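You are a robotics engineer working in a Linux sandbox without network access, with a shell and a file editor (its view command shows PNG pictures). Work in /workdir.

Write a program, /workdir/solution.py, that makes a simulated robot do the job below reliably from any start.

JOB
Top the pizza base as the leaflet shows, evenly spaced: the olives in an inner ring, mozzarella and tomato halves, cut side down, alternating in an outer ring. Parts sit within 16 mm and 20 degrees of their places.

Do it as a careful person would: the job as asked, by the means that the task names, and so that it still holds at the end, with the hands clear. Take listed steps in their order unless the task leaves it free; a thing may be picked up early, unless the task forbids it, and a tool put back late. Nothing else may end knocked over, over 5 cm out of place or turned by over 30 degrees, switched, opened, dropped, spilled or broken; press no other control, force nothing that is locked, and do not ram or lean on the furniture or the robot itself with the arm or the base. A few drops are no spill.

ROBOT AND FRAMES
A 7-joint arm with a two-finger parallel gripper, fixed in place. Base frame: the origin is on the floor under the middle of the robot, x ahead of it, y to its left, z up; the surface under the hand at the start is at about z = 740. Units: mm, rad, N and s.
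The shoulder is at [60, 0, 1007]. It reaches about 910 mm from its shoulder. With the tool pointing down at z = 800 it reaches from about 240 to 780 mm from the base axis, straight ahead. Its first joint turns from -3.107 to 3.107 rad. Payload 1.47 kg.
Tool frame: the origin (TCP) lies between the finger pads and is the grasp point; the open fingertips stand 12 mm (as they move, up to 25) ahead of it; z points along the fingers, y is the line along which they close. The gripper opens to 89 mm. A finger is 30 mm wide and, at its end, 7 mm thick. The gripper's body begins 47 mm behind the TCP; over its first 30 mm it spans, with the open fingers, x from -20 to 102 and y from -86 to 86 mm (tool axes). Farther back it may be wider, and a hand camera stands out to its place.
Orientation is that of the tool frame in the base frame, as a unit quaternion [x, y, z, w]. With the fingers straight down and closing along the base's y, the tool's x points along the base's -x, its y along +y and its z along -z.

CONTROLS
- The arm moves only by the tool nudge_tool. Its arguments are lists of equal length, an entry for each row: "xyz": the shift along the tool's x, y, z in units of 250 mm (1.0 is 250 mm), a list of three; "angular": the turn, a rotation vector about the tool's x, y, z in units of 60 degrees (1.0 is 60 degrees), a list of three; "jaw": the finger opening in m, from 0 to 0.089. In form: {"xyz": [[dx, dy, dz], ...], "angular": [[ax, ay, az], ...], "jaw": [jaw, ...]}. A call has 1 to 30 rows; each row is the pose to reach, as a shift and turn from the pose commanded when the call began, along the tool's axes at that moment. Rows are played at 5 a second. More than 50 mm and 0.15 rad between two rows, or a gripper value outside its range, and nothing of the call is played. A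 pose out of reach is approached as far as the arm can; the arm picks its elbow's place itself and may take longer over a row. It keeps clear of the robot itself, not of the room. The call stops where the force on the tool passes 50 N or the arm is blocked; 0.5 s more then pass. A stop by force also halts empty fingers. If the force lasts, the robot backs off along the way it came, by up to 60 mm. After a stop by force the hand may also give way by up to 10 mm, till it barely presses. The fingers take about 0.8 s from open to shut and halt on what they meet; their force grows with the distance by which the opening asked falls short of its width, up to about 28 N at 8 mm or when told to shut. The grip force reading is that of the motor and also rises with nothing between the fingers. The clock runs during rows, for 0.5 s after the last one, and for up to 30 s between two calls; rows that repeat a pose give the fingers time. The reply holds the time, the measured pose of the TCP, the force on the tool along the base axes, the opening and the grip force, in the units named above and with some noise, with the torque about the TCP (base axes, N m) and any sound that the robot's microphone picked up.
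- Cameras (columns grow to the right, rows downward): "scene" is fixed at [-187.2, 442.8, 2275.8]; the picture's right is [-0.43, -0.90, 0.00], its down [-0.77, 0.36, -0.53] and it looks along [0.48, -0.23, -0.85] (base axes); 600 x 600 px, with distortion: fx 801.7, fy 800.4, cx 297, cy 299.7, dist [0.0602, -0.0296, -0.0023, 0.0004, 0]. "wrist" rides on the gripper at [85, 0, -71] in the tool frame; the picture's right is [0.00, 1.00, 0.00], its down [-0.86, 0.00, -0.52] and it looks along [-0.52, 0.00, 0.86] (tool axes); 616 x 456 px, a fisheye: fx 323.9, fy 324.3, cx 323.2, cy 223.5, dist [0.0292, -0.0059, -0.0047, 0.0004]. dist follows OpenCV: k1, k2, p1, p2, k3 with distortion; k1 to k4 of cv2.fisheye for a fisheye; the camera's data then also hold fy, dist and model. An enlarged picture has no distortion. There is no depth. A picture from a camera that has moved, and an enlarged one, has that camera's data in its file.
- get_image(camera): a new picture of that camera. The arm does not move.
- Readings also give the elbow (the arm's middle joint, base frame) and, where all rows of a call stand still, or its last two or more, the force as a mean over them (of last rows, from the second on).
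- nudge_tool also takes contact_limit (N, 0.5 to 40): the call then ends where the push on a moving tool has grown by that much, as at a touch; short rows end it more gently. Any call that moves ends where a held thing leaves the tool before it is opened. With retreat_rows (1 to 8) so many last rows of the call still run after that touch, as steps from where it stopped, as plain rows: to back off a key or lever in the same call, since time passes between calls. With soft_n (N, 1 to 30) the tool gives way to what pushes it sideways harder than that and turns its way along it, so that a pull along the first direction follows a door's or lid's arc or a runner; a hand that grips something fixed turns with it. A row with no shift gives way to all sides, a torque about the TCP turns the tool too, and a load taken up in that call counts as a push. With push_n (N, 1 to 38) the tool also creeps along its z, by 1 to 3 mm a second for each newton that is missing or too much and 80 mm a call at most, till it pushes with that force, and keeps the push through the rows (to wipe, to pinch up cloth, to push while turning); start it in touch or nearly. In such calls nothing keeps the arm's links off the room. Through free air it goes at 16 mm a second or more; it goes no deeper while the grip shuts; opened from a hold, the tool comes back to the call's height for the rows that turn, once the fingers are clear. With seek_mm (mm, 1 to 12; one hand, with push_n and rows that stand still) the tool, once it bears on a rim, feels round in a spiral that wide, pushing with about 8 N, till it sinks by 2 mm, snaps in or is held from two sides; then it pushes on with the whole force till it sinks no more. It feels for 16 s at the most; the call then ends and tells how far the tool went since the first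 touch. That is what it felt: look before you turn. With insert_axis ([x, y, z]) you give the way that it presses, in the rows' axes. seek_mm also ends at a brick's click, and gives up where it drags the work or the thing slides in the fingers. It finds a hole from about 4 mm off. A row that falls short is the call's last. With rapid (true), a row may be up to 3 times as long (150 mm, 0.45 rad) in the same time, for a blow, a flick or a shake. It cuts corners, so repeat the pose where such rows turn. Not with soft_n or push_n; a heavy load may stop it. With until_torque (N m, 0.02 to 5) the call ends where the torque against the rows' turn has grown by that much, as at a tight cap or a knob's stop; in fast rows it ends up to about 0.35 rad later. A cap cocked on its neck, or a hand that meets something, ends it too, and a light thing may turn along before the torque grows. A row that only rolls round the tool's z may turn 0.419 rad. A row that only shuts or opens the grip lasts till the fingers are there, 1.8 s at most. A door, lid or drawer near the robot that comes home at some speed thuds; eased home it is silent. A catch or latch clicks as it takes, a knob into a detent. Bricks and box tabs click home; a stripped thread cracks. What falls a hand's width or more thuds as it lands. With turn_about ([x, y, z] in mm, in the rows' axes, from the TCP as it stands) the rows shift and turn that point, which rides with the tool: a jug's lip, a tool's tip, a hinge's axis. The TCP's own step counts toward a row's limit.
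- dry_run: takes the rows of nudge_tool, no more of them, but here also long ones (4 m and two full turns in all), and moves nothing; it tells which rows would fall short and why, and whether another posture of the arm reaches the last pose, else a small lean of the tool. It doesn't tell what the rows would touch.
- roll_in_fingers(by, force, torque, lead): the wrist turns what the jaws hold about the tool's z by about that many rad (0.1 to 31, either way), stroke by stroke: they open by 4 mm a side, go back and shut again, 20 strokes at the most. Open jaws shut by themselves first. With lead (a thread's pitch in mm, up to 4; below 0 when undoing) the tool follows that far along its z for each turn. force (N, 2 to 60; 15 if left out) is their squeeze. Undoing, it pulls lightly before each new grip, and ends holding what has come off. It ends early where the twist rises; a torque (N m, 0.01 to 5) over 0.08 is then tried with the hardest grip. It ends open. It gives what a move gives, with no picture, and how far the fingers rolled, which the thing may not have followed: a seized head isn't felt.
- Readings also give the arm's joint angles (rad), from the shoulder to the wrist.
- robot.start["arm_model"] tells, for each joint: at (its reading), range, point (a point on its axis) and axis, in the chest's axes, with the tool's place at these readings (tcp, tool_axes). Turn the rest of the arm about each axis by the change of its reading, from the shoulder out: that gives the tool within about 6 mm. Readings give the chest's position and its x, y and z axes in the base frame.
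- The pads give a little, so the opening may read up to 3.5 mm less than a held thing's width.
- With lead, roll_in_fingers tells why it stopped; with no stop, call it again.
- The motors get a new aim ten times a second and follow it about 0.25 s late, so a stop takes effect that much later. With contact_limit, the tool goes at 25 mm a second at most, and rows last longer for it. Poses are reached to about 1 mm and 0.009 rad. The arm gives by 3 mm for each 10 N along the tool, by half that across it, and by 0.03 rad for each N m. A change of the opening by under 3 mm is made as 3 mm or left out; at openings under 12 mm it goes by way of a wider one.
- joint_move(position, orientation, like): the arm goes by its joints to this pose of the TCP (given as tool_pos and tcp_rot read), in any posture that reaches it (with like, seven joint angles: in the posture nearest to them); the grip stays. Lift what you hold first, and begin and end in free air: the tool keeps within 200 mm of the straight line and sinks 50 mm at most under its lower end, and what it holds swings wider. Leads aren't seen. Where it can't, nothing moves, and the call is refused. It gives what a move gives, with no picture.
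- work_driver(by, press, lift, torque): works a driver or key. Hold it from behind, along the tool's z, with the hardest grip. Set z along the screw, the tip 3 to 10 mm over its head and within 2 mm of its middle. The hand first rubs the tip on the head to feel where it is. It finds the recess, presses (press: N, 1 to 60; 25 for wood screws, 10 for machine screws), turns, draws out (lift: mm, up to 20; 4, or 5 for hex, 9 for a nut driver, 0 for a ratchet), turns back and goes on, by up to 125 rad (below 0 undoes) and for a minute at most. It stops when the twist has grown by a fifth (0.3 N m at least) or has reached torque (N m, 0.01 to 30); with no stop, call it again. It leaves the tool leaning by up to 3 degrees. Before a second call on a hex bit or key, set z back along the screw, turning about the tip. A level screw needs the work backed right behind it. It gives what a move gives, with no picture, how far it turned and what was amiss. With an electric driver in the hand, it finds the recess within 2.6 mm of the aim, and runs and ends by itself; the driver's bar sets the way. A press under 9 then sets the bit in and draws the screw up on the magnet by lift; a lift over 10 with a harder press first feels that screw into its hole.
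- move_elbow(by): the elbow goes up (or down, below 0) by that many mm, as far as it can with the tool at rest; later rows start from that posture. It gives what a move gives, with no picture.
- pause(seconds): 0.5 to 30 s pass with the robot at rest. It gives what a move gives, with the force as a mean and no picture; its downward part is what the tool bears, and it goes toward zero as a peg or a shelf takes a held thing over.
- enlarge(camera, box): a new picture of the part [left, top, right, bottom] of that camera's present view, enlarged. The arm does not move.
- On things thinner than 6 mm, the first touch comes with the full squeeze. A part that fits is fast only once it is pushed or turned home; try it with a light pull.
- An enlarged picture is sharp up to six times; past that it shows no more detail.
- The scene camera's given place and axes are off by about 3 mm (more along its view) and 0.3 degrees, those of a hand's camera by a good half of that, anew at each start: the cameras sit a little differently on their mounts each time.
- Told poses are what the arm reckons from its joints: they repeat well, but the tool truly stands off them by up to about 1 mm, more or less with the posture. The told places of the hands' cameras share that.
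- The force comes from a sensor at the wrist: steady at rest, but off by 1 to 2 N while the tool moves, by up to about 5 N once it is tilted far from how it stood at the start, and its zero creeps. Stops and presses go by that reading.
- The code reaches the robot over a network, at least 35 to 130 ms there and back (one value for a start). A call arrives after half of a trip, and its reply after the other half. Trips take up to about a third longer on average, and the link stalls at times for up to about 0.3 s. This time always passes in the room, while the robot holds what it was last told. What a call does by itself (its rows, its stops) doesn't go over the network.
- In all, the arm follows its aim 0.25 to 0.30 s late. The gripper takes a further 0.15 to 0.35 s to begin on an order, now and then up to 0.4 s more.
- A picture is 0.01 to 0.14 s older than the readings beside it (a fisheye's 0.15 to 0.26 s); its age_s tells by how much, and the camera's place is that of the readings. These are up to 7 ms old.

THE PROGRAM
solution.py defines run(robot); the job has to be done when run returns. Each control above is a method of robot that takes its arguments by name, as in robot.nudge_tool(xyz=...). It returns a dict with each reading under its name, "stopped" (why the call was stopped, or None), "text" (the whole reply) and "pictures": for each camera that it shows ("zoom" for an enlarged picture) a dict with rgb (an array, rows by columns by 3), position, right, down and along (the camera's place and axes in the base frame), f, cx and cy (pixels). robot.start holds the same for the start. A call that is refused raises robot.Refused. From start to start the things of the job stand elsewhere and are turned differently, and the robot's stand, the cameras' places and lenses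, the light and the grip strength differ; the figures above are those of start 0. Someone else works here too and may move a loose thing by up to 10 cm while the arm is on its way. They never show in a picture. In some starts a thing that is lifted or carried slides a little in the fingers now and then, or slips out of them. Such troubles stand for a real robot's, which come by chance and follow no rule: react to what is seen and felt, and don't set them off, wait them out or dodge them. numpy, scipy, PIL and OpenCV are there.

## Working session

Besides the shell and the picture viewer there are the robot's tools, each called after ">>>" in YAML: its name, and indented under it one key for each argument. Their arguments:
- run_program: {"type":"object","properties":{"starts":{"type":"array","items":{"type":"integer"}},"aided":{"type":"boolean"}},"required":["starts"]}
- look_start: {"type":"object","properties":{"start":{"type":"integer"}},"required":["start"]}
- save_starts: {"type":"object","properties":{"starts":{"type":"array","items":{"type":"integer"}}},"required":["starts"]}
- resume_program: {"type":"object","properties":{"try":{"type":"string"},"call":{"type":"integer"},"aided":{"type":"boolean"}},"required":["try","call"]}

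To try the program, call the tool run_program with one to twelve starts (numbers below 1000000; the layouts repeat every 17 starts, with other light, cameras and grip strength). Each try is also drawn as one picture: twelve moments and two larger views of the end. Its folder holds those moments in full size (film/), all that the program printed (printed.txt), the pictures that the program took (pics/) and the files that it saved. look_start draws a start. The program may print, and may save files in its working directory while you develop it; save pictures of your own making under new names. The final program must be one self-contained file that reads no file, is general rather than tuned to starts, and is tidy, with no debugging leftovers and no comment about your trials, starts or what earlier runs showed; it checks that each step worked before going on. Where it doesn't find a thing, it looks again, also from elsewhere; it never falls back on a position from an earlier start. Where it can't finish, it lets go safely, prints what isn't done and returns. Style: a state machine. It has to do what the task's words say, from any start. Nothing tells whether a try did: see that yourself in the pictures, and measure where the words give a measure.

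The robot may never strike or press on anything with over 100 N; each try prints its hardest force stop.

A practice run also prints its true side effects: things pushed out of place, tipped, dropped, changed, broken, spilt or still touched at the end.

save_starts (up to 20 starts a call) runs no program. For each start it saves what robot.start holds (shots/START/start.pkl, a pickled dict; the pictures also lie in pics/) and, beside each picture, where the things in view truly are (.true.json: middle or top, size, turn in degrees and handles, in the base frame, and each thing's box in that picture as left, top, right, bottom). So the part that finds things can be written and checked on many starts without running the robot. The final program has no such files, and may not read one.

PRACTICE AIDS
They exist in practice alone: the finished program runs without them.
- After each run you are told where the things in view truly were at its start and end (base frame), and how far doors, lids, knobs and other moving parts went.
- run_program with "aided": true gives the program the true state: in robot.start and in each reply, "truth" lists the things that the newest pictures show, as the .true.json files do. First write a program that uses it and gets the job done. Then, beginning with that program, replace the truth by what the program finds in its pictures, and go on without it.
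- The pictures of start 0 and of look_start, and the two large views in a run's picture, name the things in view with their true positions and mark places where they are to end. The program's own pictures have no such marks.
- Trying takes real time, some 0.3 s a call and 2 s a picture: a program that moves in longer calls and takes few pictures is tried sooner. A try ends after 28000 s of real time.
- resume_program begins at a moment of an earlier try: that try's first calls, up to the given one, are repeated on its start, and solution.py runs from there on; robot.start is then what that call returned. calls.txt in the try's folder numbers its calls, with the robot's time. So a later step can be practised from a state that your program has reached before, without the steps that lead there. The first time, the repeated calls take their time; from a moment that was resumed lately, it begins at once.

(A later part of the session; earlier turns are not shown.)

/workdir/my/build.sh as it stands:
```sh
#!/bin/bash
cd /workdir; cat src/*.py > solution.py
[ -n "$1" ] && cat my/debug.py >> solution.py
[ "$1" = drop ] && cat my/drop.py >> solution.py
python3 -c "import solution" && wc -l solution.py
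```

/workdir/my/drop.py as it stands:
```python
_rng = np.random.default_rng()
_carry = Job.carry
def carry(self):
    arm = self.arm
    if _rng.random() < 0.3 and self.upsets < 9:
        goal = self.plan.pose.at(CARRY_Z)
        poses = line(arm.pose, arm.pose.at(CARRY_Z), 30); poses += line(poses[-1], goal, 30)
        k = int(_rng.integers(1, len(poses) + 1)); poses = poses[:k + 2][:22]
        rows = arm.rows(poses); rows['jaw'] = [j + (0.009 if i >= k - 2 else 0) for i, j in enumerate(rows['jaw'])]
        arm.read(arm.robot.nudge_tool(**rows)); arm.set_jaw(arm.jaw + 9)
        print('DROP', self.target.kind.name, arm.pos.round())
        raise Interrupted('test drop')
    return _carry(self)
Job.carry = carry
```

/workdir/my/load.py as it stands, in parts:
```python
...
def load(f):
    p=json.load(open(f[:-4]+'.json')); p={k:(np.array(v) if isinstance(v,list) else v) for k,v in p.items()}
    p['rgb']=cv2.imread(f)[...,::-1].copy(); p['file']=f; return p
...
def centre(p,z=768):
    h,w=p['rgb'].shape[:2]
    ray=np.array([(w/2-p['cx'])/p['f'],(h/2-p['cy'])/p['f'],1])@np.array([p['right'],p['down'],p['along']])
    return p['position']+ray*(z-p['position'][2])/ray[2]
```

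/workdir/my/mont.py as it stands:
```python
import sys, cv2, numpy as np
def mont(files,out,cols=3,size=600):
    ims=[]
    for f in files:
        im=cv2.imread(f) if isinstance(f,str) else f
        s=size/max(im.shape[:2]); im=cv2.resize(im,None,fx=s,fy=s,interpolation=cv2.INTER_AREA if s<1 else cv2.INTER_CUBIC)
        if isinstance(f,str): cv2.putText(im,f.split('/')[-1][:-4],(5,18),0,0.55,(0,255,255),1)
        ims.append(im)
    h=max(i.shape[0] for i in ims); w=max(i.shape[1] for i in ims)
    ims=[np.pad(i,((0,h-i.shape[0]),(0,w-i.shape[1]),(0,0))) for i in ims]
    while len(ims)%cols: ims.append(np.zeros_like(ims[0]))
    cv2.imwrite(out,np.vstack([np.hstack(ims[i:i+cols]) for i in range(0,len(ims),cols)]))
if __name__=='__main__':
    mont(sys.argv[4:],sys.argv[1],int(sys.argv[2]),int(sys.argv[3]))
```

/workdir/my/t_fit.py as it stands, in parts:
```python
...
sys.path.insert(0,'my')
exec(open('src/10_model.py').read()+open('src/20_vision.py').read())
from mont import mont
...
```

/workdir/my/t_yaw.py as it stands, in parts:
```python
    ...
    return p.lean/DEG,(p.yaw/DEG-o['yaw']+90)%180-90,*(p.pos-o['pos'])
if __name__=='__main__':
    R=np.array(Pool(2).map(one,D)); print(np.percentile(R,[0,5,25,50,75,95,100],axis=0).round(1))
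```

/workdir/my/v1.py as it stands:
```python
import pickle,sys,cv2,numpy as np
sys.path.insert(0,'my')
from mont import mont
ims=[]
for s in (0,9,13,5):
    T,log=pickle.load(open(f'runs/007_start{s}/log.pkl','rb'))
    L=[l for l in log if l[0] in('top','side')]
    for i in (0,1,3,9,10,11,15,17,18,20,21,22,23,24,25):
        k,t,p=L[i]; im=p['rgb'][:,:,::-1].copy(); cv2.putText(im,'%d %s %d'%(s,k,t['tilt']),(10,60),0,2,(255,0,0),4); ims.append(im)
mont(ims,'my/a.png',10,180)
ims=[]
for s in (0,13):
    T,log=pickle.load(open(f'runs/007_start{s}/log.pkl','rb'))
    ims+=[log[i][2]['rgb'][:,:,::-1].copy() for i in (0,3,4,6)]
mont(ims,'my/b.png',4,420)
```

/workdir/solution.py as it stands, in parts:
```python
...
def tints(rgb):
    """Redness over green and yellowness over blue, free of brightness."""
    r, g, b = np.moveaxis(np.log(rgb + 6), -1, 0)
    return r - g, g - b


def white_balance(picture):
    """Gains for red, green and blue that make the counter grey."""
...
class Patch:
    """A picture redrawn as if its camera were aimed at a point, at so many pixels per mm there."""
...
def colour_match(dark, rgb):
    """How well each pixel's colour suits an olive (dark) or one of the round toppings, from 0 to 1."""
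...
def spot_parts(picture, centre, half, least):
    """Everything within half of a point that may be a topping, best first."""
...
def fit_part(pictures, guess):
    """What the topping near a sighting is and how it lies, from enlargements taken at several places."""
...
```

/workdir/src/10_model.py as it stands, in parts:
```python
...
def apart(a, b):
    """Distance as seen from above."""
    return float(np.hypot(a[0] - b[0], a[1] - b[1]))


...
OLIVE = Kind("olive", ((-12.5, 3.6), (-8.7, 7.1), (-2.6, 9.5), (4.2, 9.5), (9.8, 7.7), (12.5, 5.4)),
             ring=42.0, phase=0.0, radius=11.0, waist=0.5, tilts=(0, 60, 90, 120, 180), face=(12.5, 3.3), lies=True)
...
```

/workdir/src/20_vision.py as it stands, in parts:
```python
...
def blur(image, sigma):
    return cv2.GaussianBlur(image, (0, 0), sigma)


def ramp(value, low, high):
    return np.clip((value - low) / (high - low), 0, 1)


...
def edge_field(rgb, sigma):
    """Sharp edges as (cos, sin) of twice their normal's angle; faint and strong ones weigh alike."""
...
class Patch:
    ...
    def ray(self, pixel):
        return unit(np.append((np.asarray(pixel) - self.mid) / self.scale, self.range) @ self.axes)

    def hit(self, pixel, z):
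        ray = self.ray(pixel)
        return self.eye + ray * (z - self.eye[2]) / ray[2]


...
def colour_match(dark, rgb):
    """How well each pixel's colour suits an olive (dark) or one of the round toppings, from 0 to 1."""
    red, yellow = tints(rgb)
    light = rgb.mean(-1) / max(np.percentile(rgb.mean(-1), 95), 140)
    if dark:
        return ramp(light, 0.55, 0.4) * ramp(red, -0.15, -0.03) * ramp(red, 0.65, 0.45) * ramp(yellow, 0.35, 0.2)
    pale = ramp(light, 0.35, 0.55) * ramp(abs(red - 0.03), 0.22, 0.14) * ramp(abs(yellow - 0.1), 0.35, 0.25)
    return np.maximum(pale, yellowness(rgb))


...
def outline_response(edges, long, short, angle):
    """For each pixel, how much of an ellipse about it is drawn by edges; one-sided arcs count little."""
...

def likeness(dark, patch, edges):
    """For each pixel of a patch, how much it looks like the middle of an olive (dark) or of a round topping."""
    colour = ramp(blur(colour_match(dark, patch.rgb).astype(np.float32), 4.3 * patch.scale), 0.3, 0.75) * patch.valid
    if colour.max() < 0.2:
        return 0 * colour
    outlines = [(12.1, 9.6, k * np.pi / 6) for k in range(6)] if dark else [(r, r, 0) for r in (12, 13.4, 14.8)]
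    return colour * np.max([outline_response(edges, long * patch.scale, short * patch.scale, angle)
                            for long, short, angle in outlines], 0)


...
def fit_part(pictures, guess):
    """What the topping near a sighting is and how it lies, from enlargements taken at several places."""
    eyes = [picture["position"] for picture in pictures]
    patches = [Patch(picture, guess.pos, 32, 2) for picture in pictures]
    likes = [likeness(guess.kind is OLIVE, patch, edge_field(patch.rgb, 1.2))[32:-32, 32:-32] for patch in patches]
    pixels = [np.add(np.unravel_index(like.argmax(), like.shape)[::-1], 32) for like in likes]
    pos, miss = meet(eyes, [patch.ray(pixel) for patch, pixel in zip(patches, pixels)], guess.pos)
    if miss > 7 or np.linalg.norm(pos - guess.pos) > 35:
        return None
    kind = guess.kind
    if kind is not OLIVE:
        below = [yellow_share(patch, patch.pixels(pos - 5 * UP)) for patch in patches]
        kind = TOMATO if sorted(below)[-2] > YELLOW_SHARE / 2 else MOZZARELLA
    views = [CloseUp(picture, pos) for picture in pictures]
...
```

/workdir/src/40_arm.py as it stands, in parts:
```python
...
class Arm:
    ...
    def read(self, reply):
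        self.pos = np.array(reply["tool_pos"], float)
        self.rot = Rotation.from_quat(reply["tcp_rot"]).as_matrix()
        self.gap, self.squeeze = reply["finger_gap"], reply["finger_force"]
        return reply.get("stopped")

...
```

View /workdir/my/m0.png

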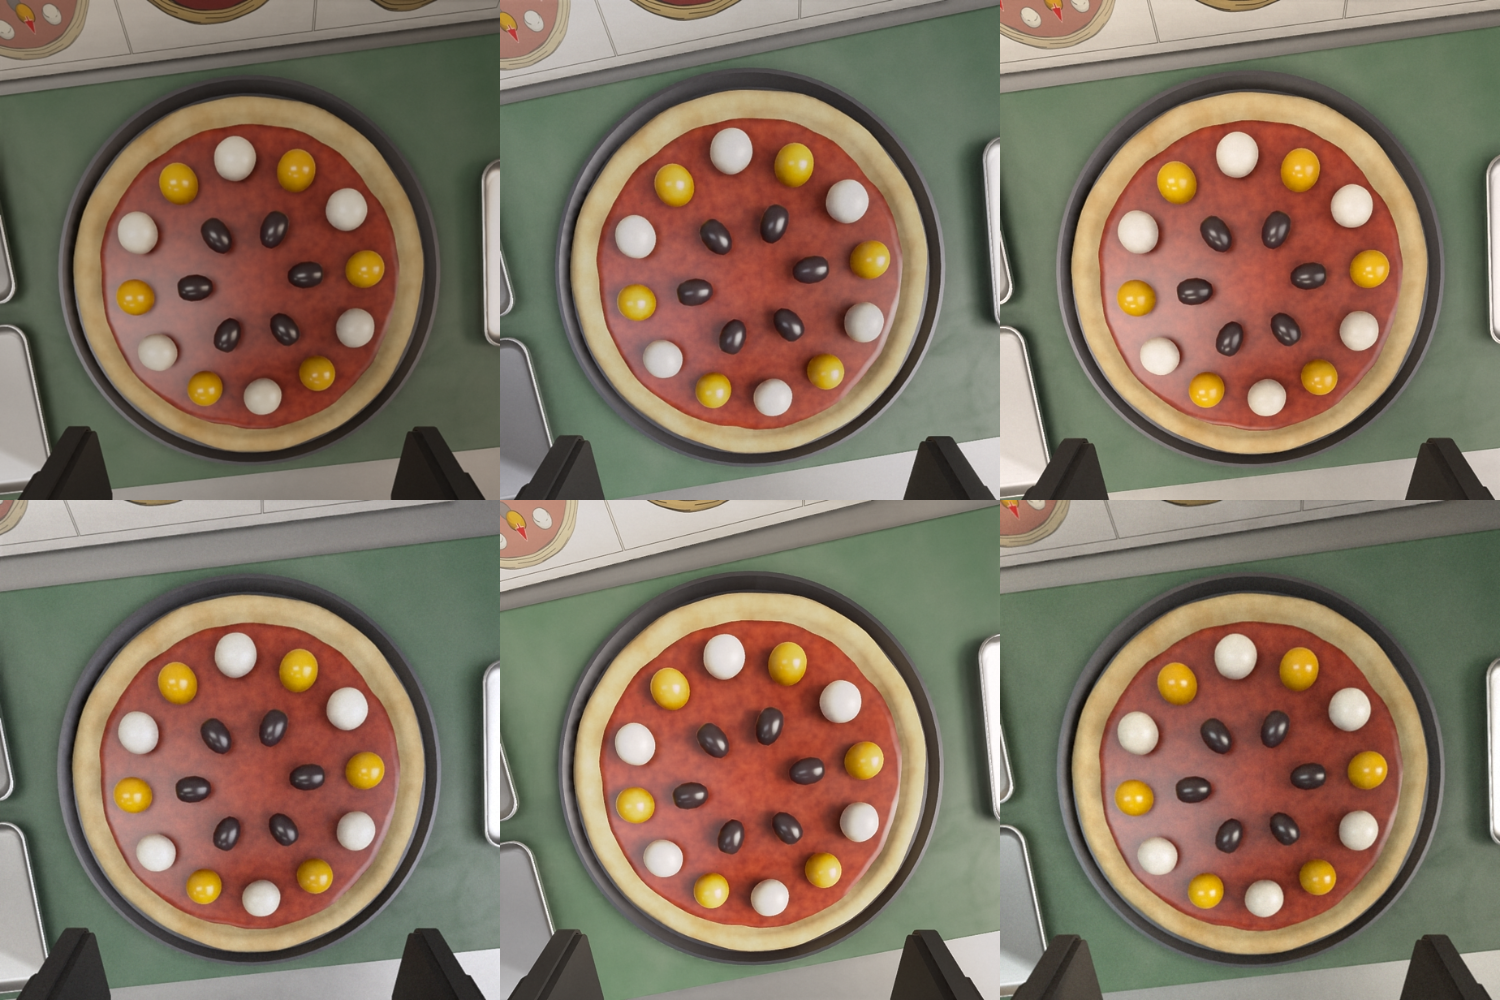

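```bash
cd /workdir; cat > my/v_pre.py <<'E'
import sys,glob,json,os,cv2,numpy as np
# pre-grip pictures that were not followed by a grip
ims=[]
for run in sys.argv[1:]:
    calls=[l.split() for l in open(f'runs/{run}/calls.txt')]
    print(run,len(calls),calls[0])
    fs=sorted(glob.glob(f'runs/{run}/pics/*_zoom.json'),key=lambda f:int(os.path.basename(f).split('_')[0]))
    ns=[int(os.path.basename(f).split('_')[0]) for f in fs]
    for i,f in enumerate(fs[:-1]):
        p=json.load(open(f))
        if p['position'][2]<927 and ns[i+1]-ns[i]<9 and p['along'][2]>-0.96:
            print('  ',ns[i],ns[i+1],np.round(p['position']),np.round(p['along'],2))
            im=cv2.resize(cv2.imread(f[:-5]+'.png'),(300,300)); cv2.putText(im,f'{run[-3:]} {ns[i]}',(5,20),0,.6,(0,0,255),2); ims.append(im)
while len(ims)%5: ims.append(ims[0]*0)
cv2.imwrite('my/m0.png',np.vstack([np.hstack(ims[i:i+5]) for i in range(0,len(ims),5)]))
E
python3 my/v_pre.py 028_start201 029_start207 029_start209 029_start211; grep -n -B6 -A8 "joint_move" runs/029_start211/calls.txt | head -120
```

```text
028_start201 609 ['1', '1.1', 's', 'pause']
   327 332 [745. 339. 903.] [-0.26 -0.44 -0.86]
   397 401 [707. 350. 902.] [-0.02 -0.51 -0.86]
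029_start207 545 ['1', '1.1', 's', 'pause']
   234 238 [809. 154. 915.] [-0.24 -0.28 -0.93]
   247 251 [832. 237. 914.] [-0.37 -0.1  -0.93]
029_start209 615 ['1', '1.1', 's', 'pause']
   349 353 [768. 263. 903.] [-0.36 -0.37 -0.86]
029_start211 599 ['1', '1.1', 's', 'pause']
   234 238 [750. 334. 902.] [-0.26 -0.45 -0.86]
   363 367 [711. 341. 915.] [ 0.   -0.38 -0.93]
1-1 1.1 s pause
2-2 1.2 s get_image
3:3 4.8 s joint_move
4-4 6.3 s nudge_tool
5-5 6.5 s get_image
6-6 7.8 s nudge_tool
7-7 7.9 s get_image
8-8 10.5 s nudge_tool
9-9 10.6 s enlarge
10-10 14.0 s nudge_tool
11-11 14.1 s enlarge
--
540-540 869.5 s nudge_tool
541-541 869.6 s enlarge
542-542 871.7 s nudge_tool
543-543 871.8 s enlarge
544-544 873.1 s dry_run
545-545 874.3 s nudge_tool
546:546 878.6 s joint_move
547-547 880.0 s nudge_tool
548-548 880.1 s get_image
549-549 881.6 s nudge_tool
550-550 881.7 s get_image
551-551 884.3 s nudge_tool
552-552 884.4 s enlarge
553-553 887.8 s nudge_tool
554-554 887.9 s enlarge
--
593-593 959.3 s nudge_tool
594-594 959.4 s enlarge
595-595 961.6 s nudge_tool
596-596 961.7 s enlarge
597-597 964.0 s nudge_tool
598-598 964.1 s enlarge
599:599 967.0 s joint_move
```

View /workdir/my/m0.png

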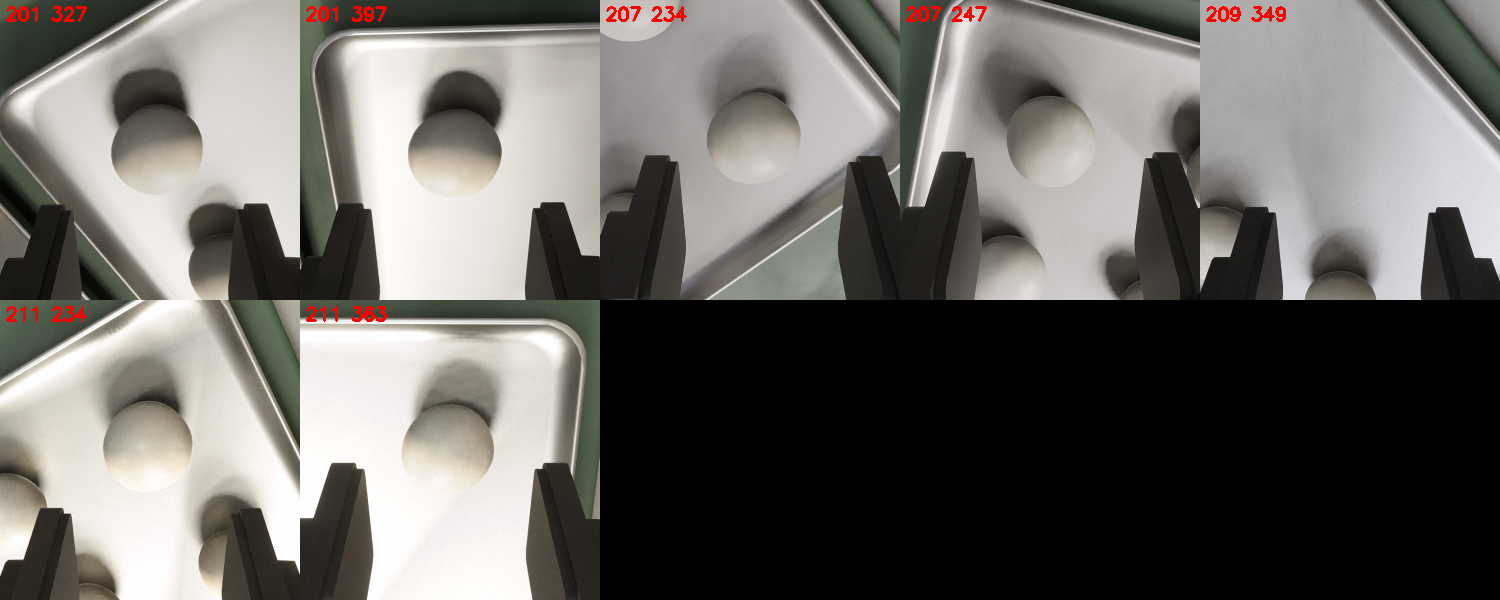

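```bash
cd /workdir; cat my/load.py; python3 - <<'E'
import sys; sys.path[:0]=['.','my']
from load import *
import solution as S, glob
def pic(run,n,k='zoom'):
    f=f'runs/{run}/pics/{n:03d}_{k}'
    p=json.load(open(f+'.json')); p={k:(np.array(v) if isinstance(v,list) else v) for k,v in p.items()}
    p['rgb']=cv2.imread(f+'.png')[...,::-1]; return p
for run,n,xy in (('028_start201',327,(705,270)),('028_start201',397,(705,270)),('029_start207',234,(761,101)),('029_start207',247,(761,219)),('029_start211',234,(711,269)),('029_start211',363,(711,269))):
    w=sorted(glob.glob(f'runs/{run}/pics/*_wrist.png'))
    g=S.white_balance(pic(run,int(os.path.basename(w[1]).split('_')[0]),'wrist'))
    p=pic(run,n); p['rgb']=p['rgb']*g
    h=p['position']+p['along']*(769-p['position'][2])/p['along'][2]
    patch=S.Patch(p,h,50,1.5); c=patch.rgb[65:86,65:86]
    print(run,n,h.round(),[(q.kind.name,q.pos.round(),round(q.score,2)) for q in S.spot_parts(p,h,20,0.02)],'rgb',c.mean((0,1)).round(),'p95',np.percentile(patch.rgb.mean(-1),95).round(),'tints',[t.mean().round(2) for t in S.tints(c)], 'colour',S.colour_match(False,patch.rgb)[65:86,65:86].mean().round(2))
E
```

```text
import json,glob,cv2,numpy as np,os
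def load(f):
    p=json.load(open(f[:-4]+'.json')); p={k:(np.array(v) if isinstance(v,list) else v) for k,v in p.items()}
    p['rgb']=cv2.imread(f)[...,::-1].copy(); p['file']=f; return p
def pics(run,kind='zoom'): return [load(f) for f in sorted(glob.glob(f'runs/{run}/pics/*_{kind}.png'),key=lambda f:int(os.path.basename(f).split('_')[0]))]
def centre(p,z=768):
    h,w=p['rgb'].shape[:2]
    ray=np.array([(w/2-p['cx'])/p['f'],(h/2-p['cy'])/p['f'],1])@np.array([p['right'],p['down'],p['along']])
    return p['position']+ray*(z-p['position'][2])/ray[2]
028_start201 327 [705. 270. 769.] [('olive', array([711., 284., 769.]), 0.26), ('mozzarella ball', array([689., 291., 769.]), 0.22)] rgb [152. 148. 142.] p95 231.0 tints [np.float32(0.02), np.float32(0.04)] colour 0.84
028_start201 397 [704. 271. 769.] [('olive', array([708., 284., 769.]), 0.27), ('mozzarella ball', array([686., 291., 769.]), 0.23)] rgb [146. 143. 137.] p95 250.0 tints [np.float32(0.02), np.float32(0.04)] colour 0.69
029_start207 234 [771. 109. 769.] [('mozzarella ball', array([763., 101., 769.]), 0.19), ('mozzarella ball', array([790.,  94., 769.]), 0.13), ('mozzarella ball', array([756., 129., 769.]), 0.05), ('mozzarella ball', array([790., 112., 769.]), 0.04), ('mozzarella ball', array([775., 129., 769.]), 0.04)] rgb [104. 101.  96.] p95 195.0 tints [np.float32(0.03), np.float32(0.05)] colour 0.73
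029_start207 247 [775. 222. 769.] [('mozzarella ball', array([761., 218., 769.]), 0.17), ('mozzarella ball', array([791., 220., 769.]), 0.11), ('mozzarella ball', array([787., 236., 769.]), 0.07)] rgb [91. 88. 83.] p95 199.0 tints [np.float32(0.03), np.float32(0.06)] colour 0.51
029_start211 234 [710. 265. 769.] [('mozzarella ball', array([712., 272., 769.]), 0.16)] rgb [221. 219. 215.] p95 256.0 tints [np.float32(0.01), np.float32(0.02)] colour 1.0
029_start211 363 [712. 282. 769.] [('mozzarella ball', array([712., 271., 769.]), 0.2), ('mozzarella ball', array([717., 296., 769.]), 0.18), ('mozzarella ball', array([693., 290., 769.]), 0.06)] rgb [124. 123. 118.] p95 256.0 tints [np.float32(0.02), np.float32(0.04)] colour 0.61
```

```bash
cd /workdir; awk '{printf "%s:%s:%s ", $1,$2,substr($4,1,5)} NR%12==0{print ""}' runs/029_start210/calls.txt | head -20; python3 - <<'E'
import glob,json,os,numpy as np
run='029_start210'
fs=sorted(glob.glob(f'runs/{run}/pics/*.json'),key=lambda f:int(os.path.basename(f).split('_')[0]))
for f in fs:
    p=json.load(open(f)); n=int(os.path.basename(f).split('_')[0])
    if n<130:
        pos=np.array(p['position']);al=np.array(p['along']);hit=pos+al*(769-pos[2])/al[2]
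        print(os.path.basename(f),pos.round(),hit.round()[:2])
E
```

```text
1:1.1:pause 2:1.1:get_i 3:4.9:joint 4:6.4:nudge 5:6.5:get_i 6:7.9:nudge 7:8.0:get_i 8:10.4:nudge 9:10.5:enlar 10:14.0:nudge 11:14.1:enlar 12:17.4:nudge 
13:17.5:enlar 14:21.0:nudge 15:21.0:enlar 16:25.8:nudge 17:25.8:enlar 18:29.2:nudge 19:29.2:enlar 20:32.5:nudge 21:32.5:enlar 22:37.6:nudge 23:37.7:enlar 24:41.8:nudge 
25:41.8:enlar 26:46.0:nudge 27:46.0:enlar 28:48.1:nudge 29:48.2:enlar 30:50.3:nudge 31:50.4:enlar 32:51.1:dry_r 33:51.2:dry_r 34:53.0:nudge 35:53.0:enlar 36:56.9:nudge 
37:60.5:nudge 38:61.5:nudge 39:63.1:nudge 40:64.4:nudge 41:67.6:nudge 42:67.7:get_i 43:70.4:nudge 44:73.8:nudge 45:75.4:nudge 46:77.0:nudge 47:78.9:nudge 48:78.9:enlar 
49:80.8:nudge 50:80.8:enlar 51:83.2:nudge 52:83.2:enlar 53:86.0:nudge 54:86.1:enlar 55:88.1:nudge 56:88.2:enlar 57:90.4:nudge 58:90.4:enlar 59:91.5:dry_r 60:91.7:dry_r 
61:94.7:nudge 62:94.8:enlar 63:99.1:nudge 64:101.6:nudge 65:102.6:nudge 66:104.4:nudge 67:105.8:nudge 68:109.5:nudge 69:109.6:get_i 70:112.2:nudge 71:115.9:nudge 72:117.5:nudge 
73:119.1:nudge 74:121.0:nudge 75:121.1:enlar 76:123.0:nudge 77:123.0:enlar 78:125.2:nudge 79:125.3:enlar 80:128.4:nudge 81:128.4:enlar 82:130.3:nudge 83:130.4:enlar 84:132.4:nudge 
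85:132.4:enlar 86:133.4:dry_r 87:133.5:dry_r 88:135.4:nudge 89:135.5:enlar 90:140.2:nudge 91:141.5:nudge 92:142.5:nudge 93:144.1:nudge 94:145.5:nudge 95:148.5:nudge 96:148.5:get_i 
97:150.9:nudge 98:155.5:nudge 99:157.1:nudge 100:158.6:nudge 101:160.8:nudge 102:160.9:enlar 103:162.8:nudge 104:162.8:enlar 105:164.9:nudge 106:165.0:enlar 107:167.6:nudge 108:167.7:enlar 
109:169.7:nudge 110:169.7:enlar 111:171.9:nudge 112:171.9:enlar 113:173.0:dry_r 114:173.1:dry_r 115:175.2:nudge 116:175.2:enlar 117:179.5:nudge 118:182.1:nudge 119:183.1:nudge 120:184.9:nudge 
121:186.3:nudge 122:189.2:nudge 123:189.3:get_i 124:191.9:nudge 125:195.3:nudge 126:196.8:nudge 127:198.4:nudge 128:200.0:nudge 129:200.1:enlar 130:202.0:nudge 131:202.2:enlar 132:204.2:nudge 
133:204.2:enlar 134:207.6:nudge 135:207.6:enlar 136:209.7:nudge 137:209.7:enlar 138:211.9:nudge 139:211.9:enlar 140:212.9:dry_r 141:213.0:dry_r 142:214.6:nudge 143:214.6:enlar 144:218.9:nudge 
145:221.5:nudge 146:222.5:nudge 147:224.1:nudge 148:225.4:nudge 149:228.4:nudge 150:228.5:get_i 151:231.1:nudge 152:234.7:nudge 153:236.1:nudge 154:237.7:nudge 155:239.3:nudge 156:239.4:enlar 
157:241.4:nudge 158:241.5:enlar 159:243.5:nudge 160:243.5:enlar 161:246.4:nudge 162:246.5:enlar 163:248.3:nudge 164:248.4:enlar 165:250.4:nudge 166:250.5:enlar 167:251.4:dry_r 168:251.4:dry_r 
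169:253.8:nudge 170:253.8:enlar 171:258.4:nudge 172:260.2:nudge 173:261.2:nudge 174:262.8:nudge 175:264.2:nudge 176:266.8:nudge 177:266.8:get_i 178:269.2:nudge 179:271.4:nudge 180:274.5:nudge 
181:278.1:nudge 182:279.7:nudge 183:281.3:nudge 184:283.0:nudge 185:285.1:joint 186:286.5:nudge 187:286.5:get_i 188:288.3:nudge 189:288.4:get_i 190:290.8:nudge 191:290.8:enlar 192:294.4:nudge 
193:294.4:enlar 194:297.8:nudge 195:297.8:enlar 196:301.3:nudge 197:301.3:enlar 198:306.1:nudge 199:306.1:enlar 200:309.5:nudge 201:309.6:enlar 202:312.9:nudge 203:312.9:enlar 204:318.0:nudge 
205:318.1:enlar 206:322.0:nudge 207:322.0:enlar 208:325.2:nudge 209:325.3:enlar 210:327.1:nudge 211:327.2:enlar 212:329.3:nudge 213:329.4:enlar 214:331.7:nudge 215:331.8:enlar 216:333.8:nudge 
217:333.8:enlar 218:336.0:nudge 219:336.0:enlar 220:337.9:nudge 221:338.0:enlar 222:339.8:nudge 223:339.9:enlar 224:341.9:nudge 225:341.9:enlar 226:344.8:nudge 227:344.9:enlar 228:348.0:nudge 
229:348.0:get_i 230:349.6:nudge 231:349.7:get_i 232:352.5:nudge 233:352.5:enlar 234:356.6:nudge 235:356.6:enlar 236:359.9:nudge 237:360.0:enlar 238:363.3:nudge 239:363.3:enlar 240:367.8:nudge 
000_wrist.json [ 417.    5. 1131.] [635.   6.]
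000_scene.json [ 167.   16. 2245.] [ 608. -105.]
002_wrist.json [ 417.    5. 1131.] [635.   5.]
006_wrist.json [5.590e+02 1.000e+00 1.169e+03] [494.   0.]
008_wrist.json [ 604. -117. 1184.] [ 537. -104.]
010_zoom.json [ 650. -435. 1068.] [ 609. -408.]
013_zoom.json [ 646. -218. 1068.] [ 603. -203.]
015_zoom.json [ 644.   -2. 1067.] [595.  -2.]
018_zoom.json [ 646.  214. 1067.] [600. 199.]
020_zoom.json [ 429.  201. 1068.] [453. 159.]
023_zoom.json [ 421.  -23. 1068.] [420. -72.]
025_zoom.json [ 411. -242. 1068.] [ 386. -286.]
028_zoom.json [ 406. -433. 1067.] [ 375. -397.]
030_zoom.json [ 589. -113. 1074.] [ 541. -103.]
033_zoom.json [ 633. -458.  930.] [ 612. -443.]
035_zoom.json [ 539. -536.  929.] [ 518. -521.]
037_zoom.json [ 680. -342.  929.] [ 658. -328.]
042_zoom.json [ 697. -488.  915.] [ 644. -462.]
051_wrist.json [ 674. -160.  916.] [ 615. -160.]
059_zoom.json [ 604. -160.  934.] [ 578. -152.]
061_zoom.json [ 544. -267.  930.] [ 519. -262.]
064_zoom.json [605. -37. 930.] [580. -30.]
066_zoom.json [ 578. -455.  929.] [ 558. -438.]
068_zoom.json [ 481. -531.  929.] [ 460. -515.]
071_zoom.json [ 628. -341.  930.] [ 609. -326.]
076_zoom.json [ 640. -399.  902.] [ 581. -453.]
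085_wrist.json [716. -54. 902.] [647. -95.]
092_zoom.json [640. -96. 935.] [613. -92.]
095_zoom.json [ 591. -211.  929.] [ 565. -207.]
097_zoom.json [627.  27. 930.] [602.  31.]
099_zoom.json [ 637. -399.  928.] [ 615. -385.]
102_zoom.json [ 549. -484.  929.] [ 527. -470.]
104_zoom.json [ 676. -280.  930.] [ 654. -266.]
108_zoom.json [ 718. -405.  902.] [ 637. -400.]
117_wrist.json [637. -98. 904.] [ 566. -139.]
124_zoom.json [ 568. -138.  935.] [ 541. -132.]
126_zoom.json [ 509. -248.  929.] [ 483. -241.]
128_zoom.json [564. -12. 929.] [539.  -7.]
```

```bash
cd /workdir; python3 - <<'E'
import glob,json,os,numpy as np,cv2
run='029_start210'
fs=sorted(glob.glob(f'runs/{run}/pics/*.json'),key=lambda f:int(os.path.basename(f).split('_')[0]))
ims=[]
for f in fs:
    p=json.load(open(f)); n=int(os.path.basename(f).split('_')[0])
    if 185<n<235:
        pos=np.array(p['position']);al=np.array(p['along']);hit=pos+al*(769-pos[2])/al[2]
        print(os.path.basename(f),pos.round(),hit.round()[:2])
        if n<222:
            im=cv2.imread(f[:-5]+'.png')
            if 'wrist' in f: im=im[120:456,150:486]
            im=cv2.resize(im,(330,330)); cv2.putText(im,f'{n}',(5,20),0,.6,(0,0,255),2); ims.append(im)
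ims=ims[-8:]
while len(ims)%4: ims.append(ims[0]*0)
cv2.imwrite('my/m0.png',np.vstack([np.hstack(ims[i:i+4]) for i in range(0,len(ims),4)]))
E
grep -h "lim 3.0" runs/027_*/printed.txt runs/021_*/printed.txt | grep -i "touch\|contact\|grown" | cut -c1-200 | head -30;  grep -h "lim 3.0" runs/027_*/printed.txt runs/021_*/printed.txt | wc -l
```

```text
187_zoom.json [ 588. -248.  930.] [ 561. -242.]
189_zoom.json [637. -13. 930.] [612.  -8.]
191_zoom.json [ 577. -339.  930.] [ 554. -325.]
193_zoom.json [ 492. -425.  930.] [ 470. -413.]
196_zoom.json [ 612. -218.  928.] [ 590. -205.]
200_zoom.json [ 578. -424.  902.] [ 577. -342.]
208_wrist.json [ 603. -245.  902.] [ 603. -164.]
219_wrist.json [ 520.    0. 1168.] [455.  -1.]
221_wrist.json [ 603. -117. 1184.] [ 536. -102.]
223_zoom.json [ 650. -436. 1068.] [ 610. -410.]
226_zoom.json [ 647. -218. 1067.] [ 603. -204.]
228_zoom.json [ 645.   -2. 1068.] [595.  -2.]
230_zoom.json [ 647.  214. 1068.] [601. 200.]
232_zoom.json [ 430.  201. 1068.] [453. 159.]
234_zoom.json [ 419.  -23. 1067.] [419. -72.]
455
```

View /workdir/my/m0.png

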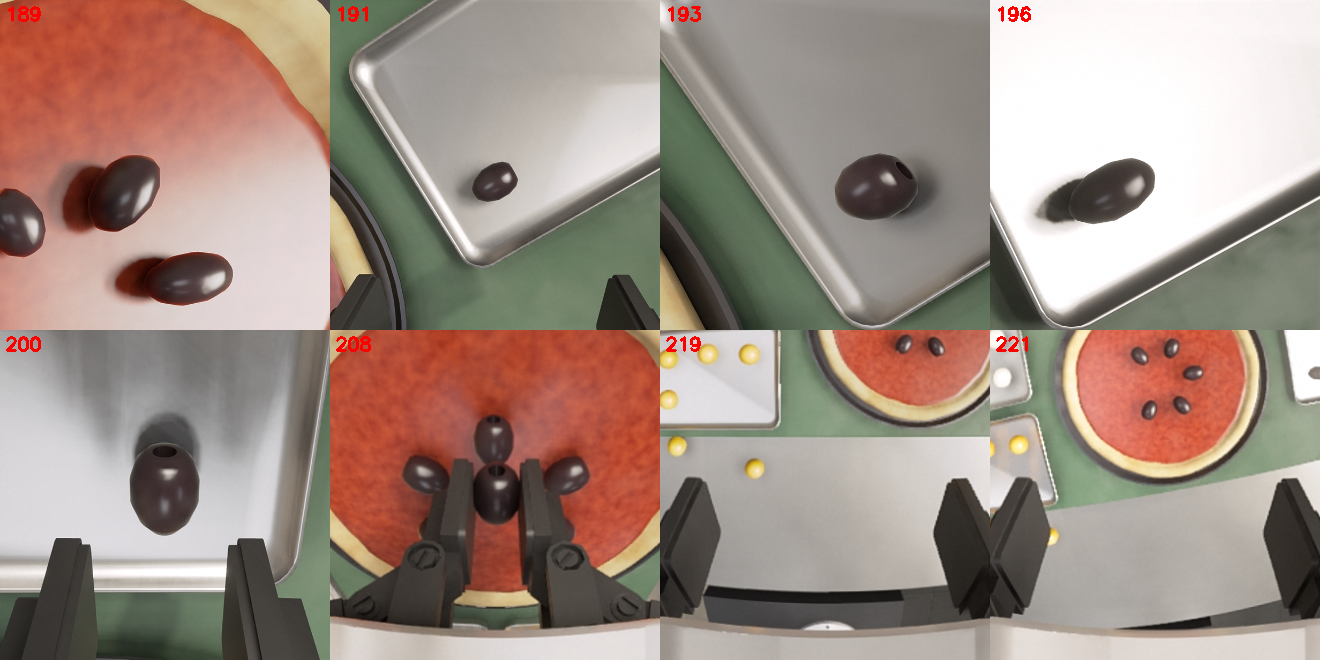

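```bash
cd /workdir; cat > my/replay.py <<'E'
import sys; sys.path[:0]=['.','my']
from load import *
import solution as S
def getter(run):
    g=S.white_balance(load(f'runs/{run}/pics/002_wrist.png'))
    def pic(n,k='zoom'):
        p=load(f'runs/{run}/pics/{n:03d}_{k}.png'); p['rgb']=p['rgb']*g; return p
    return pic
E
python3 - <<'E'
import sys; sys.path[:0]=['.','my']
from replay import *
pic=getter('029_start210')
ps=[pic(n) for n in (59,61,64)]
guess=np.array([605,-161,775.])
seen=S.spot_parts(ps[0],guess,65,0.3); print([(q.kind.name,q.pos.round(1),round(q.score,2)) for q in seen])
s=[q for q in seen if q.kind is S.OLIVE][0]
om=S.meet
def meet(e,r,n):
    o=om(e,r,n); print('  meet',o[0].round(1),round(o[1],2)); return o
S.meet=meet
p=S.fit_part(ps,s); print(p and (p.pos,p.score,p.lean,p.yaw/S.DEG))
cv2.imwrite('my/m0.png',np.hstack([cv2.resize(cv2.imread(q['file']),(450,450)) for q in ps]))
E
```

```text
[('olive', array([ 604.2, -160.6,  775. ]), 0.67)]
  meet [ 616.4 -152.2  786.2] 12.61
None
```

View /workdir/my/m0.png

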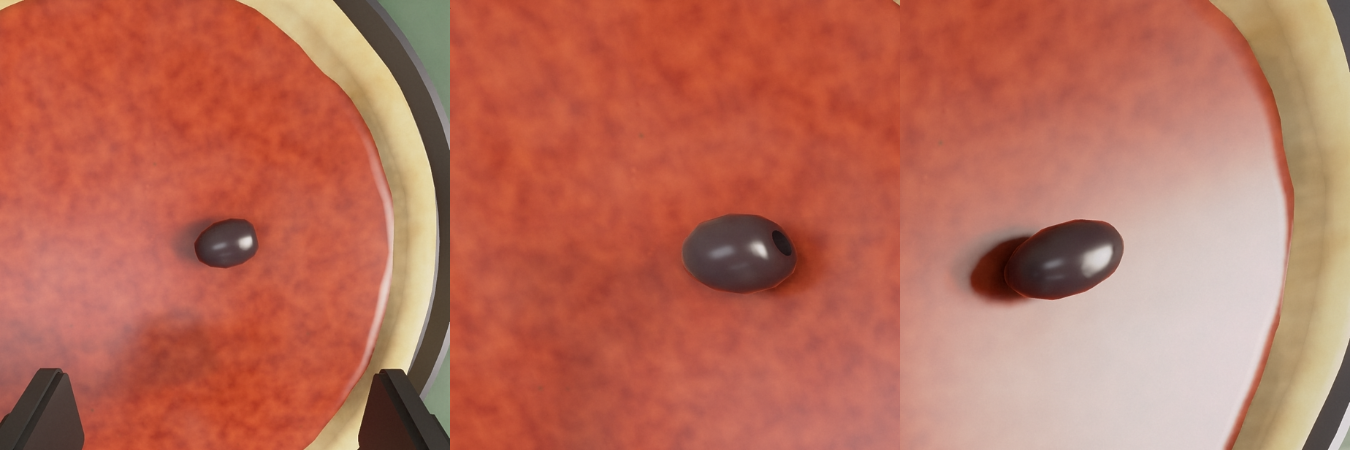

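```bash
cd /workdir; nproc; cat > my/trip.py <<'E'
import sys,pickle; sys.path[:0]=['.','my']
from load import *
out=[]
for d in sorted(glob.glob('runs/02[1789]_*')):
    run=os.path.basename(d)
    fs=sorted(glob.glob(f'{d}/pics/*_zoom.json'),key=lambda f:int(os.path.basename(f).split('_')[0]))
    P=[]
    for f in fs:
        p=json.load(open(f)); p={k:(np.array(v) if isinstance(v,list) else v) for k,v in p.items()}
        from PIL import Image
        w,h=Image.open(f[:-5]+'.png').size; p['rgb']=np.zeros((h,w,0)); p['n']=int(os.path.basename(f).split('_')[0]); p['c']=centre(p,770)
        p['half']=w/2/p['f']*np.linalg.norm(p['c']-p['position']); P.append(p)
    i=0
    while i<len(P)-2:
        a,b,c=P[i:i+3]
        if a['position'][2]<990 and a['half']>55 and b['half']<55 and c['half']<55 and np.linalg.norm(b['c']-c['c'])<25 and c['n']-a['n']<9 and np.linalg.norm(b['position']-c['position'])>120:
            pre=None
            if i+3<len(P) and P[i+3]['half']<55 and np.linalg.norm(P[i+3]['c']-b['c'])<35: pre=P[i+3]['n']
            out.append((run,(a['n'],b['n'],c['n']),(b['c']+c['c'])/2,pre)); i+=3
        else: i+=1
pickle.dump(out,open('my/trip.pkl','wb')); print(len(out),sum(o[3] is not None for o in out))
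import collections; print(collections.Counter(o[0] for o in out))
E
python3 my/trip.py; cp solution.py my/v1.py
```

```text
2
0 0
Counter()
```

```bash
cd /workdir; python3 - <<'E'
import sys; sys.path[:0]=['.','my']
from load import *
for n in (33,35,37,42,59,61,64,66,68,71,76):
    p=load(f'runs/029_start210/pics/{n:03d}_zoom.png'); h,w=p['rgb'].shape[:2]; c=centre(p,770)
    print(n,w,h,round(p['f']),p['cx'],p['cy'],c.round(),round(w/2/p['f']*np.linalg.norm(c-p['position'])))
E
```

```text
33 616 616 541 314.4 423.8 [ 640. -462.  770.] 91
35 616 616 820 1012.3 653.4 [ 647. -453.  770.] 79
37 616 616 818 -391.1 650.5 [ 635. -470.  770.] 79
42 616 616 1055 308.5 234.3 [ 633. -457.  770.] 47
59 616 616 528 308.3 423.1 [ 612. -162.  770.] 96
61 616 616 755 997.7 636.2 [ 618. -145.  770.] 87
64 616 616 761 -381.1 637.6 [ 609. -180.  770.] 87
66 616 616 532 305.9 425.8 [ 585. -460.  770.] 92
68 616 616 818 1014.0 648.2 [ 591. -451.  770.] 79
71 616 616 831 -397.5 649.3 [ 579. -468.  770.] 78
76 616 616 1045 310.4 282.9 [ 578. -455.  770.] 46
```

```bash
cd /workdir; cat > my/trip.py <<'E'
import sys,pickle; sys.path[:0]=['.','my']
from load import *
from PIL import Image
out=[]
for d in sorted(glob.glob('runs/02[1789]_*')+glob.glob('runs/03*')):
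    run=os.path.basename(d)
    fs=sorted(glob.glob(f'{d}/pics/*_zoom.json'),key=lambda f:int(os.path.basename(f).split('_')[0]))
    P=[]
    for f in fs:
        p=json.load(open(f)); p={k:(np.array(v) if isinstance(v,list) else v) for k,v in p.items()}
        w,h=Image.open(f[:-5]+'.png').size; p['rgb']=np.zeros((h,w,0)); p['n']=int(os.path.basename(f).split('_')[0]); p['c']=centre(p,770); P.append(p)
    i=0
    while i<len(P)-2:
        a,b,c=P[i:i+3]
        if max(a['position'][2],b['position'][2],c['position'][2])<990 and b['cx']>650 and c['cx']<-30 and abs(a['cx']-308)<200:
            pre=None
            if i+3<len(P) and P[i+3]['f']>800 and abs(P[i+3]['cx']-308)<200 and np.linalg.norm(P[i+3]['c']-b['c'])<45: pre=P[i+3]['n']
            out.append((run,(a['n'],b['n'],c['n']),(b['c']+c['c'])/2,pre)); i+=3
        else: i+=1
pickle.dump(out,open('my/trip.pkl','wb')); print(len(out),sum(o[3] is not None for o in out))
import collections; print(collections.Counter(o[0] for o in out))
E
python3 my/trip.py
cat > my/t_coarse.py <<'E'
import sys,pickle; sys.path[:0]=['.','my']
from replay import *
from multiprocessing import Pool
cv2.setNumThreads(1)
T=pickle.load(open('my/trip.pkl','rb'))
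def outline(dark,patch,edges):
    outl=[(12.1,9.6,k*np.pi/6) for k in range(6)] if dark else [(r,r,0) for r in (12,13.4,14.8)]
    return np.max([S.outline_response(edges,l*patch.scale,s*patch.scale,a) for l,s,a in outl],0)
def colour(dark,patch,ref):
    rgb=patch.rgb; red,yellow=S.tints(rgb)
    if dark and ref:
        light=rgb.mean(-1)/max(np.percentile(rgb.max(-1),95),140)
        m=S.ramp(light,0.6,0.45)*S.ramp(red,-0.15,-0.03)*S.ramp(red,0.65,0.45)*S.ramp(yellow,0.35,0.2)
    else: m=S.colour_match(dark,rgb)
    return S.ramp(S.blur(m.astype(np.float32),4.3*patch.scale),0.3,0.75)*patch.valid
G={}
def one(t):
    run,ns,c,pre=t
    if run not in G: G[run]=getter(run)
    ps=[G[run](n) for n in ns]
    seen=S.spot_parts(ps[0],c,25,0.3)
    if not seen: return None
    s=min(seen,key=lambda o:S.apart(o.pos,c)-40*o.score); dark=s.kind is S.OLIVE
    eyes=[p['position'] for p in ps]; patches=[S.Patch(p,s.pos,32,2) for p in ps]
    O=[outline(dark,p,S.edge_field(p.rgb,1.2)) for p in patches]
    res={}
    for ref in (0,1):
        C=[colour(dark,p,ref) for p in patches]
        for floor in (0,0.25,0.5):
            likes=[(o*(floor+(1-floor)*cc))[32:-32,32:-32] for o,cc in zip(O,C)]
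            px=[np.add(np.unravel_index(l.argmax(),l.shape)[::-1],32) for l in likes]
            pos,miss=S.meet(eyes,[p.ray(x) for p,x in zip(patches,px)],s.pos)
            res[ref,floor]=(pos,miss)
    return t,s,res
if __name__=='__main__':
    R=[r for r in Pool(2).map(one,T,20) if r]
    pickle.dump([(t,(s.kind.name,s.pos,s.score),r) for t,s,r in R],open('my/coarse.pkl','wb'))
    print(len(R),'of',len(T))
    for k in R[0][2]: print(k,'fail',sum(r[k][1]>7 for _,_,r in R),'>4',sum(r[k][1]>4 for _,_,r in R))
    for t,s,r in R:
        if max(v[1] for v in r.values())>7: print(t[0],t[1],s.kind.name,s.pos.round(),round(s.score,2),[round(v[1],1) for v in r.values()])
E
time OMP_NUM_THREADS=1 python3 my/t_coarse.py
```

```text
869 467
Counter({'027_start138': 55, '027_start109': 50, '027_start108': 48, '027_start102': 47, '021_start121': 46, '029_start209': 44, '028_start201': 43, '027_start115': 42, '029_start210': 41, '029_start211': 40, '029_start206': 39, '029_start208': 39, '021_start106': 38, '021_start128': 38, '029_start207': 38, '021_start103': 37, '028_start200': 37, '028_start203': 37, '028_start204': 37, '028_start205': 37, '028_start202': 36})
852 of 869
(0, 0) fail 0 >4 3
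(0, 0.25) fail 0 >4 2
(0, 0.5) fail 0 >4 2
(1, 0) fail 0 >4 2
(1, 0.25) fail 0 >4 2
(1, 0.5) fail 0 >4 2
real	1m47.700s
user	3m21.570s
sys	0m6.758s
```

```bash
cd /workdir; python3 - <<'E'
import sys,pickle; sys.path[:0]=['.','my']
from t_coarse import *
R=pickle.load(open('my/coarse.pkl','rb'))
done={(t[0],t[1]) for t,_,_ in R}
print([(t[0][-3:],t[1][0],t[2].round()[:2].tolist()) for t in T if (t[0],t[1]) not in done])
for t,s,r in R:
    if t[0]=='029_start210' and t[1][0]==59 or max(v[1] for v in r.values())>4: print(t,s,[round(v[1],1) for v in r.values()])
pic=getter('029_start210'); p=pic(61)
for z in (770,775):
    patch=S.Patch(p,np.array([604.2,-160.6,z]),32,2)
    print(patch.rgb[54:75,54:75].mean((0,1)), np.percentile(patch.rgb.mean(-1),95), np.percentile(patch.rgb.max(-1),95), colour(True,patch,0).max(), colour(True,patch,1).max(), outline(True,patch,S.edge_field(patch.rgb,1.2)).max())
# distribution of the colour term on olives
E
```

```text
[('121', 90, [583.0, -92.0]), ('121', 150, [585.0, -48.0]), ('128', 90, [583.0, -95.0]), ('128', 151, [584.0, -48.0]), ('102', 60, [686.0, 3.0]), ('102', 125, [623.0, 62.0]), ('201', 156, [629.0, -90.0]), ('207', 186, [704.0, -146.0]), ('210', 59, [613.0, -162.0]), ('210', 92, [649.0, -98.0]), ('210', 124, [576.0, -140.0]), ('210', 155, [579.0, -95.0]), ('210', 185, [652.0, -139.0]), ('210', 243, [649.0, -97.0]), ('210', 250, [615.0, -162.0]), ('210', 256, [576.0, -140.0]), ('210', 312, [614.0, -73.0])]
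('027_start109', (465, 467, 469), array([658.83822412, 215.99999371, 770.        ]), None) ('mozzarella ball', array([651.23244894, 213.55169799, 770.        ]), 0.6649384498596191) [np.float64(5.8), np.float64(5.8), np.float64(5.8), np.float64(5.8), np.float64(5.8), np.float64(5.8)]
('027_start115', (123, 125, 128), array([577.03069136, -98.96883703, 770.        ]), None) ('olive', array([567.21281996, -97.16625938, 770.        ]), 0.314413458108902) [np.float64(4.2), np.float64(1.5), np.float64(1.4), np.float64(1.0), np.float64(1.0), np.float64(1.0)]
('027_start138', (544, 546, 548), array([567.20004682, 155.93956296, 770.        ]), None) ('tomato half', array([558.22874162, 153.42302811, 770.        ]), 0.7367817163467407) [np.float64(4.8), np.float64(4.8), np.float64(4.8), np.float64(4.8), np.float64(4.8), np.float64(4.8)]
[93.367455 76.234245 78.6568  ] 126.980705 192.50085 0.18779702 1.0 0.69093496
[89.161934 73.435036 76.91564 ] 126.1333 192.49875 0.1756098 1.0 0.6862666
```

```bash
cd /workdir; python3 - <<'E'
def sub(f,a,b):
    s=open(f).read(); assert s.count(a)==1,(f,a,s.count(a)); open(f,'w').write(s.replace(a,b))
f='src/20_vision.py'
sub(f,'''    light = rgb.mean(-1) / max(np.percentile(rgb.mean(-1), 95), 140)
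    if dark:
''','''    surround = rgb.max(-1) if dark else rgb.mean(-1)                # bare sauce is bright in its red alone
    light = rgb.mean(-1) / max(np.percentile(surround, 95), 140)
    if dark:
''')
sub(f,'''def likeness(dark, patch, edges):
    """For each pixel of a patch, how much it looks like the middle of an olive (dark) or of a round topping."""
    colour = ramp(blur(colour_match(dark, patch.rgb).astype(np.float32), 4.3 * patch.scale), 0.3, 0.75) * patch.valid
''','''def likeness(dark, patch, edges, leeway=0.0):
    """For each pixel of a patch, how much it looks like the middle of an olive (dark) or of a round topping.

    Leeway is the weight that an outline keeps where its colour seems wrong.
    """
    colour = ramp(blur(colour_match(dark, patch.rgb).astype(np.float32), 4.3 * patch.scale), 0.3, 0.75)
    colour = np.maximum(colour, leeway) * patch.valid
''')
sub(f,'''    likes = [likeness(guess.kind is OLIVE, patch, edge_field(patch.rgb, 1.2))[32:-32, 32:-32] for patch in patches]
''','''    likes = [likeness(guess.kind is OLIVE, patch, edge_field(patch.rgb, 1.2), 0.3)[32:-32, 32:-32] for patch in patches]
''')
E
my/build.sh
cat > my/t_pre.py <<'E'
import sys,pickle; sys.path[:0]=['.','my']
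from replay import *
from multiprocessing import Pool
cv2.setNumThreads(1)
T=pickle.load(open('my/trip.pkl','rb'))
G={}
def one(t):
    run,ns,c,pre=t
    if run not in G: G[run]=getter(run)
    ps=[G[run](n) for n in ns]
    seen=S.spot_parts(ps[0],c,25,0.3)
    if not seen: return t,None,None
    s=min(seen,key=lambda o:S.apart(o.pos,c)-40*o.score)
    if not pre: return t,s.score,None
    p=S.fit_part(ps,s)
    return t,s.score,p and (p.kind.name,p.pos,p.axes,p.score)
if __name__=='__main__':
    R=Pool(2).map(one,T,10)
    pickle.dump(R,open('my/pre.pkl','wb'))
    print('unseen',[(t[0],t[1]) for t,s,p in R if s is None])
    print('unfit',[(t[0],t[1]) for t,s,p in R if s and t[3] and not p])
    print('weak',[(t[0],t[1],round(s,2)) for t,s,p in R if s and s<0.45])
E
time OMP_NUM_THREADS=1 python3 my/t_pre.py
```

```text
1311 solution.py
unseen []
unfit [('028_start201', (432, 434, 436))]
weak [('027_start109', (713, 715, 717), 0.44), ('027_start138', (1163, 1165, 1167), 0.32), ('027_start138', (1176, 1178, 1180), 0.32), ('028_start201', (226, 228, 230), 0.32), ('028_start201', (432, 434, 436), 0.32), ('028_start205', (60, 62, 64), 0.44)]
real	3m18.651s
user	6m22.574s
sys	0m5.066s
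```

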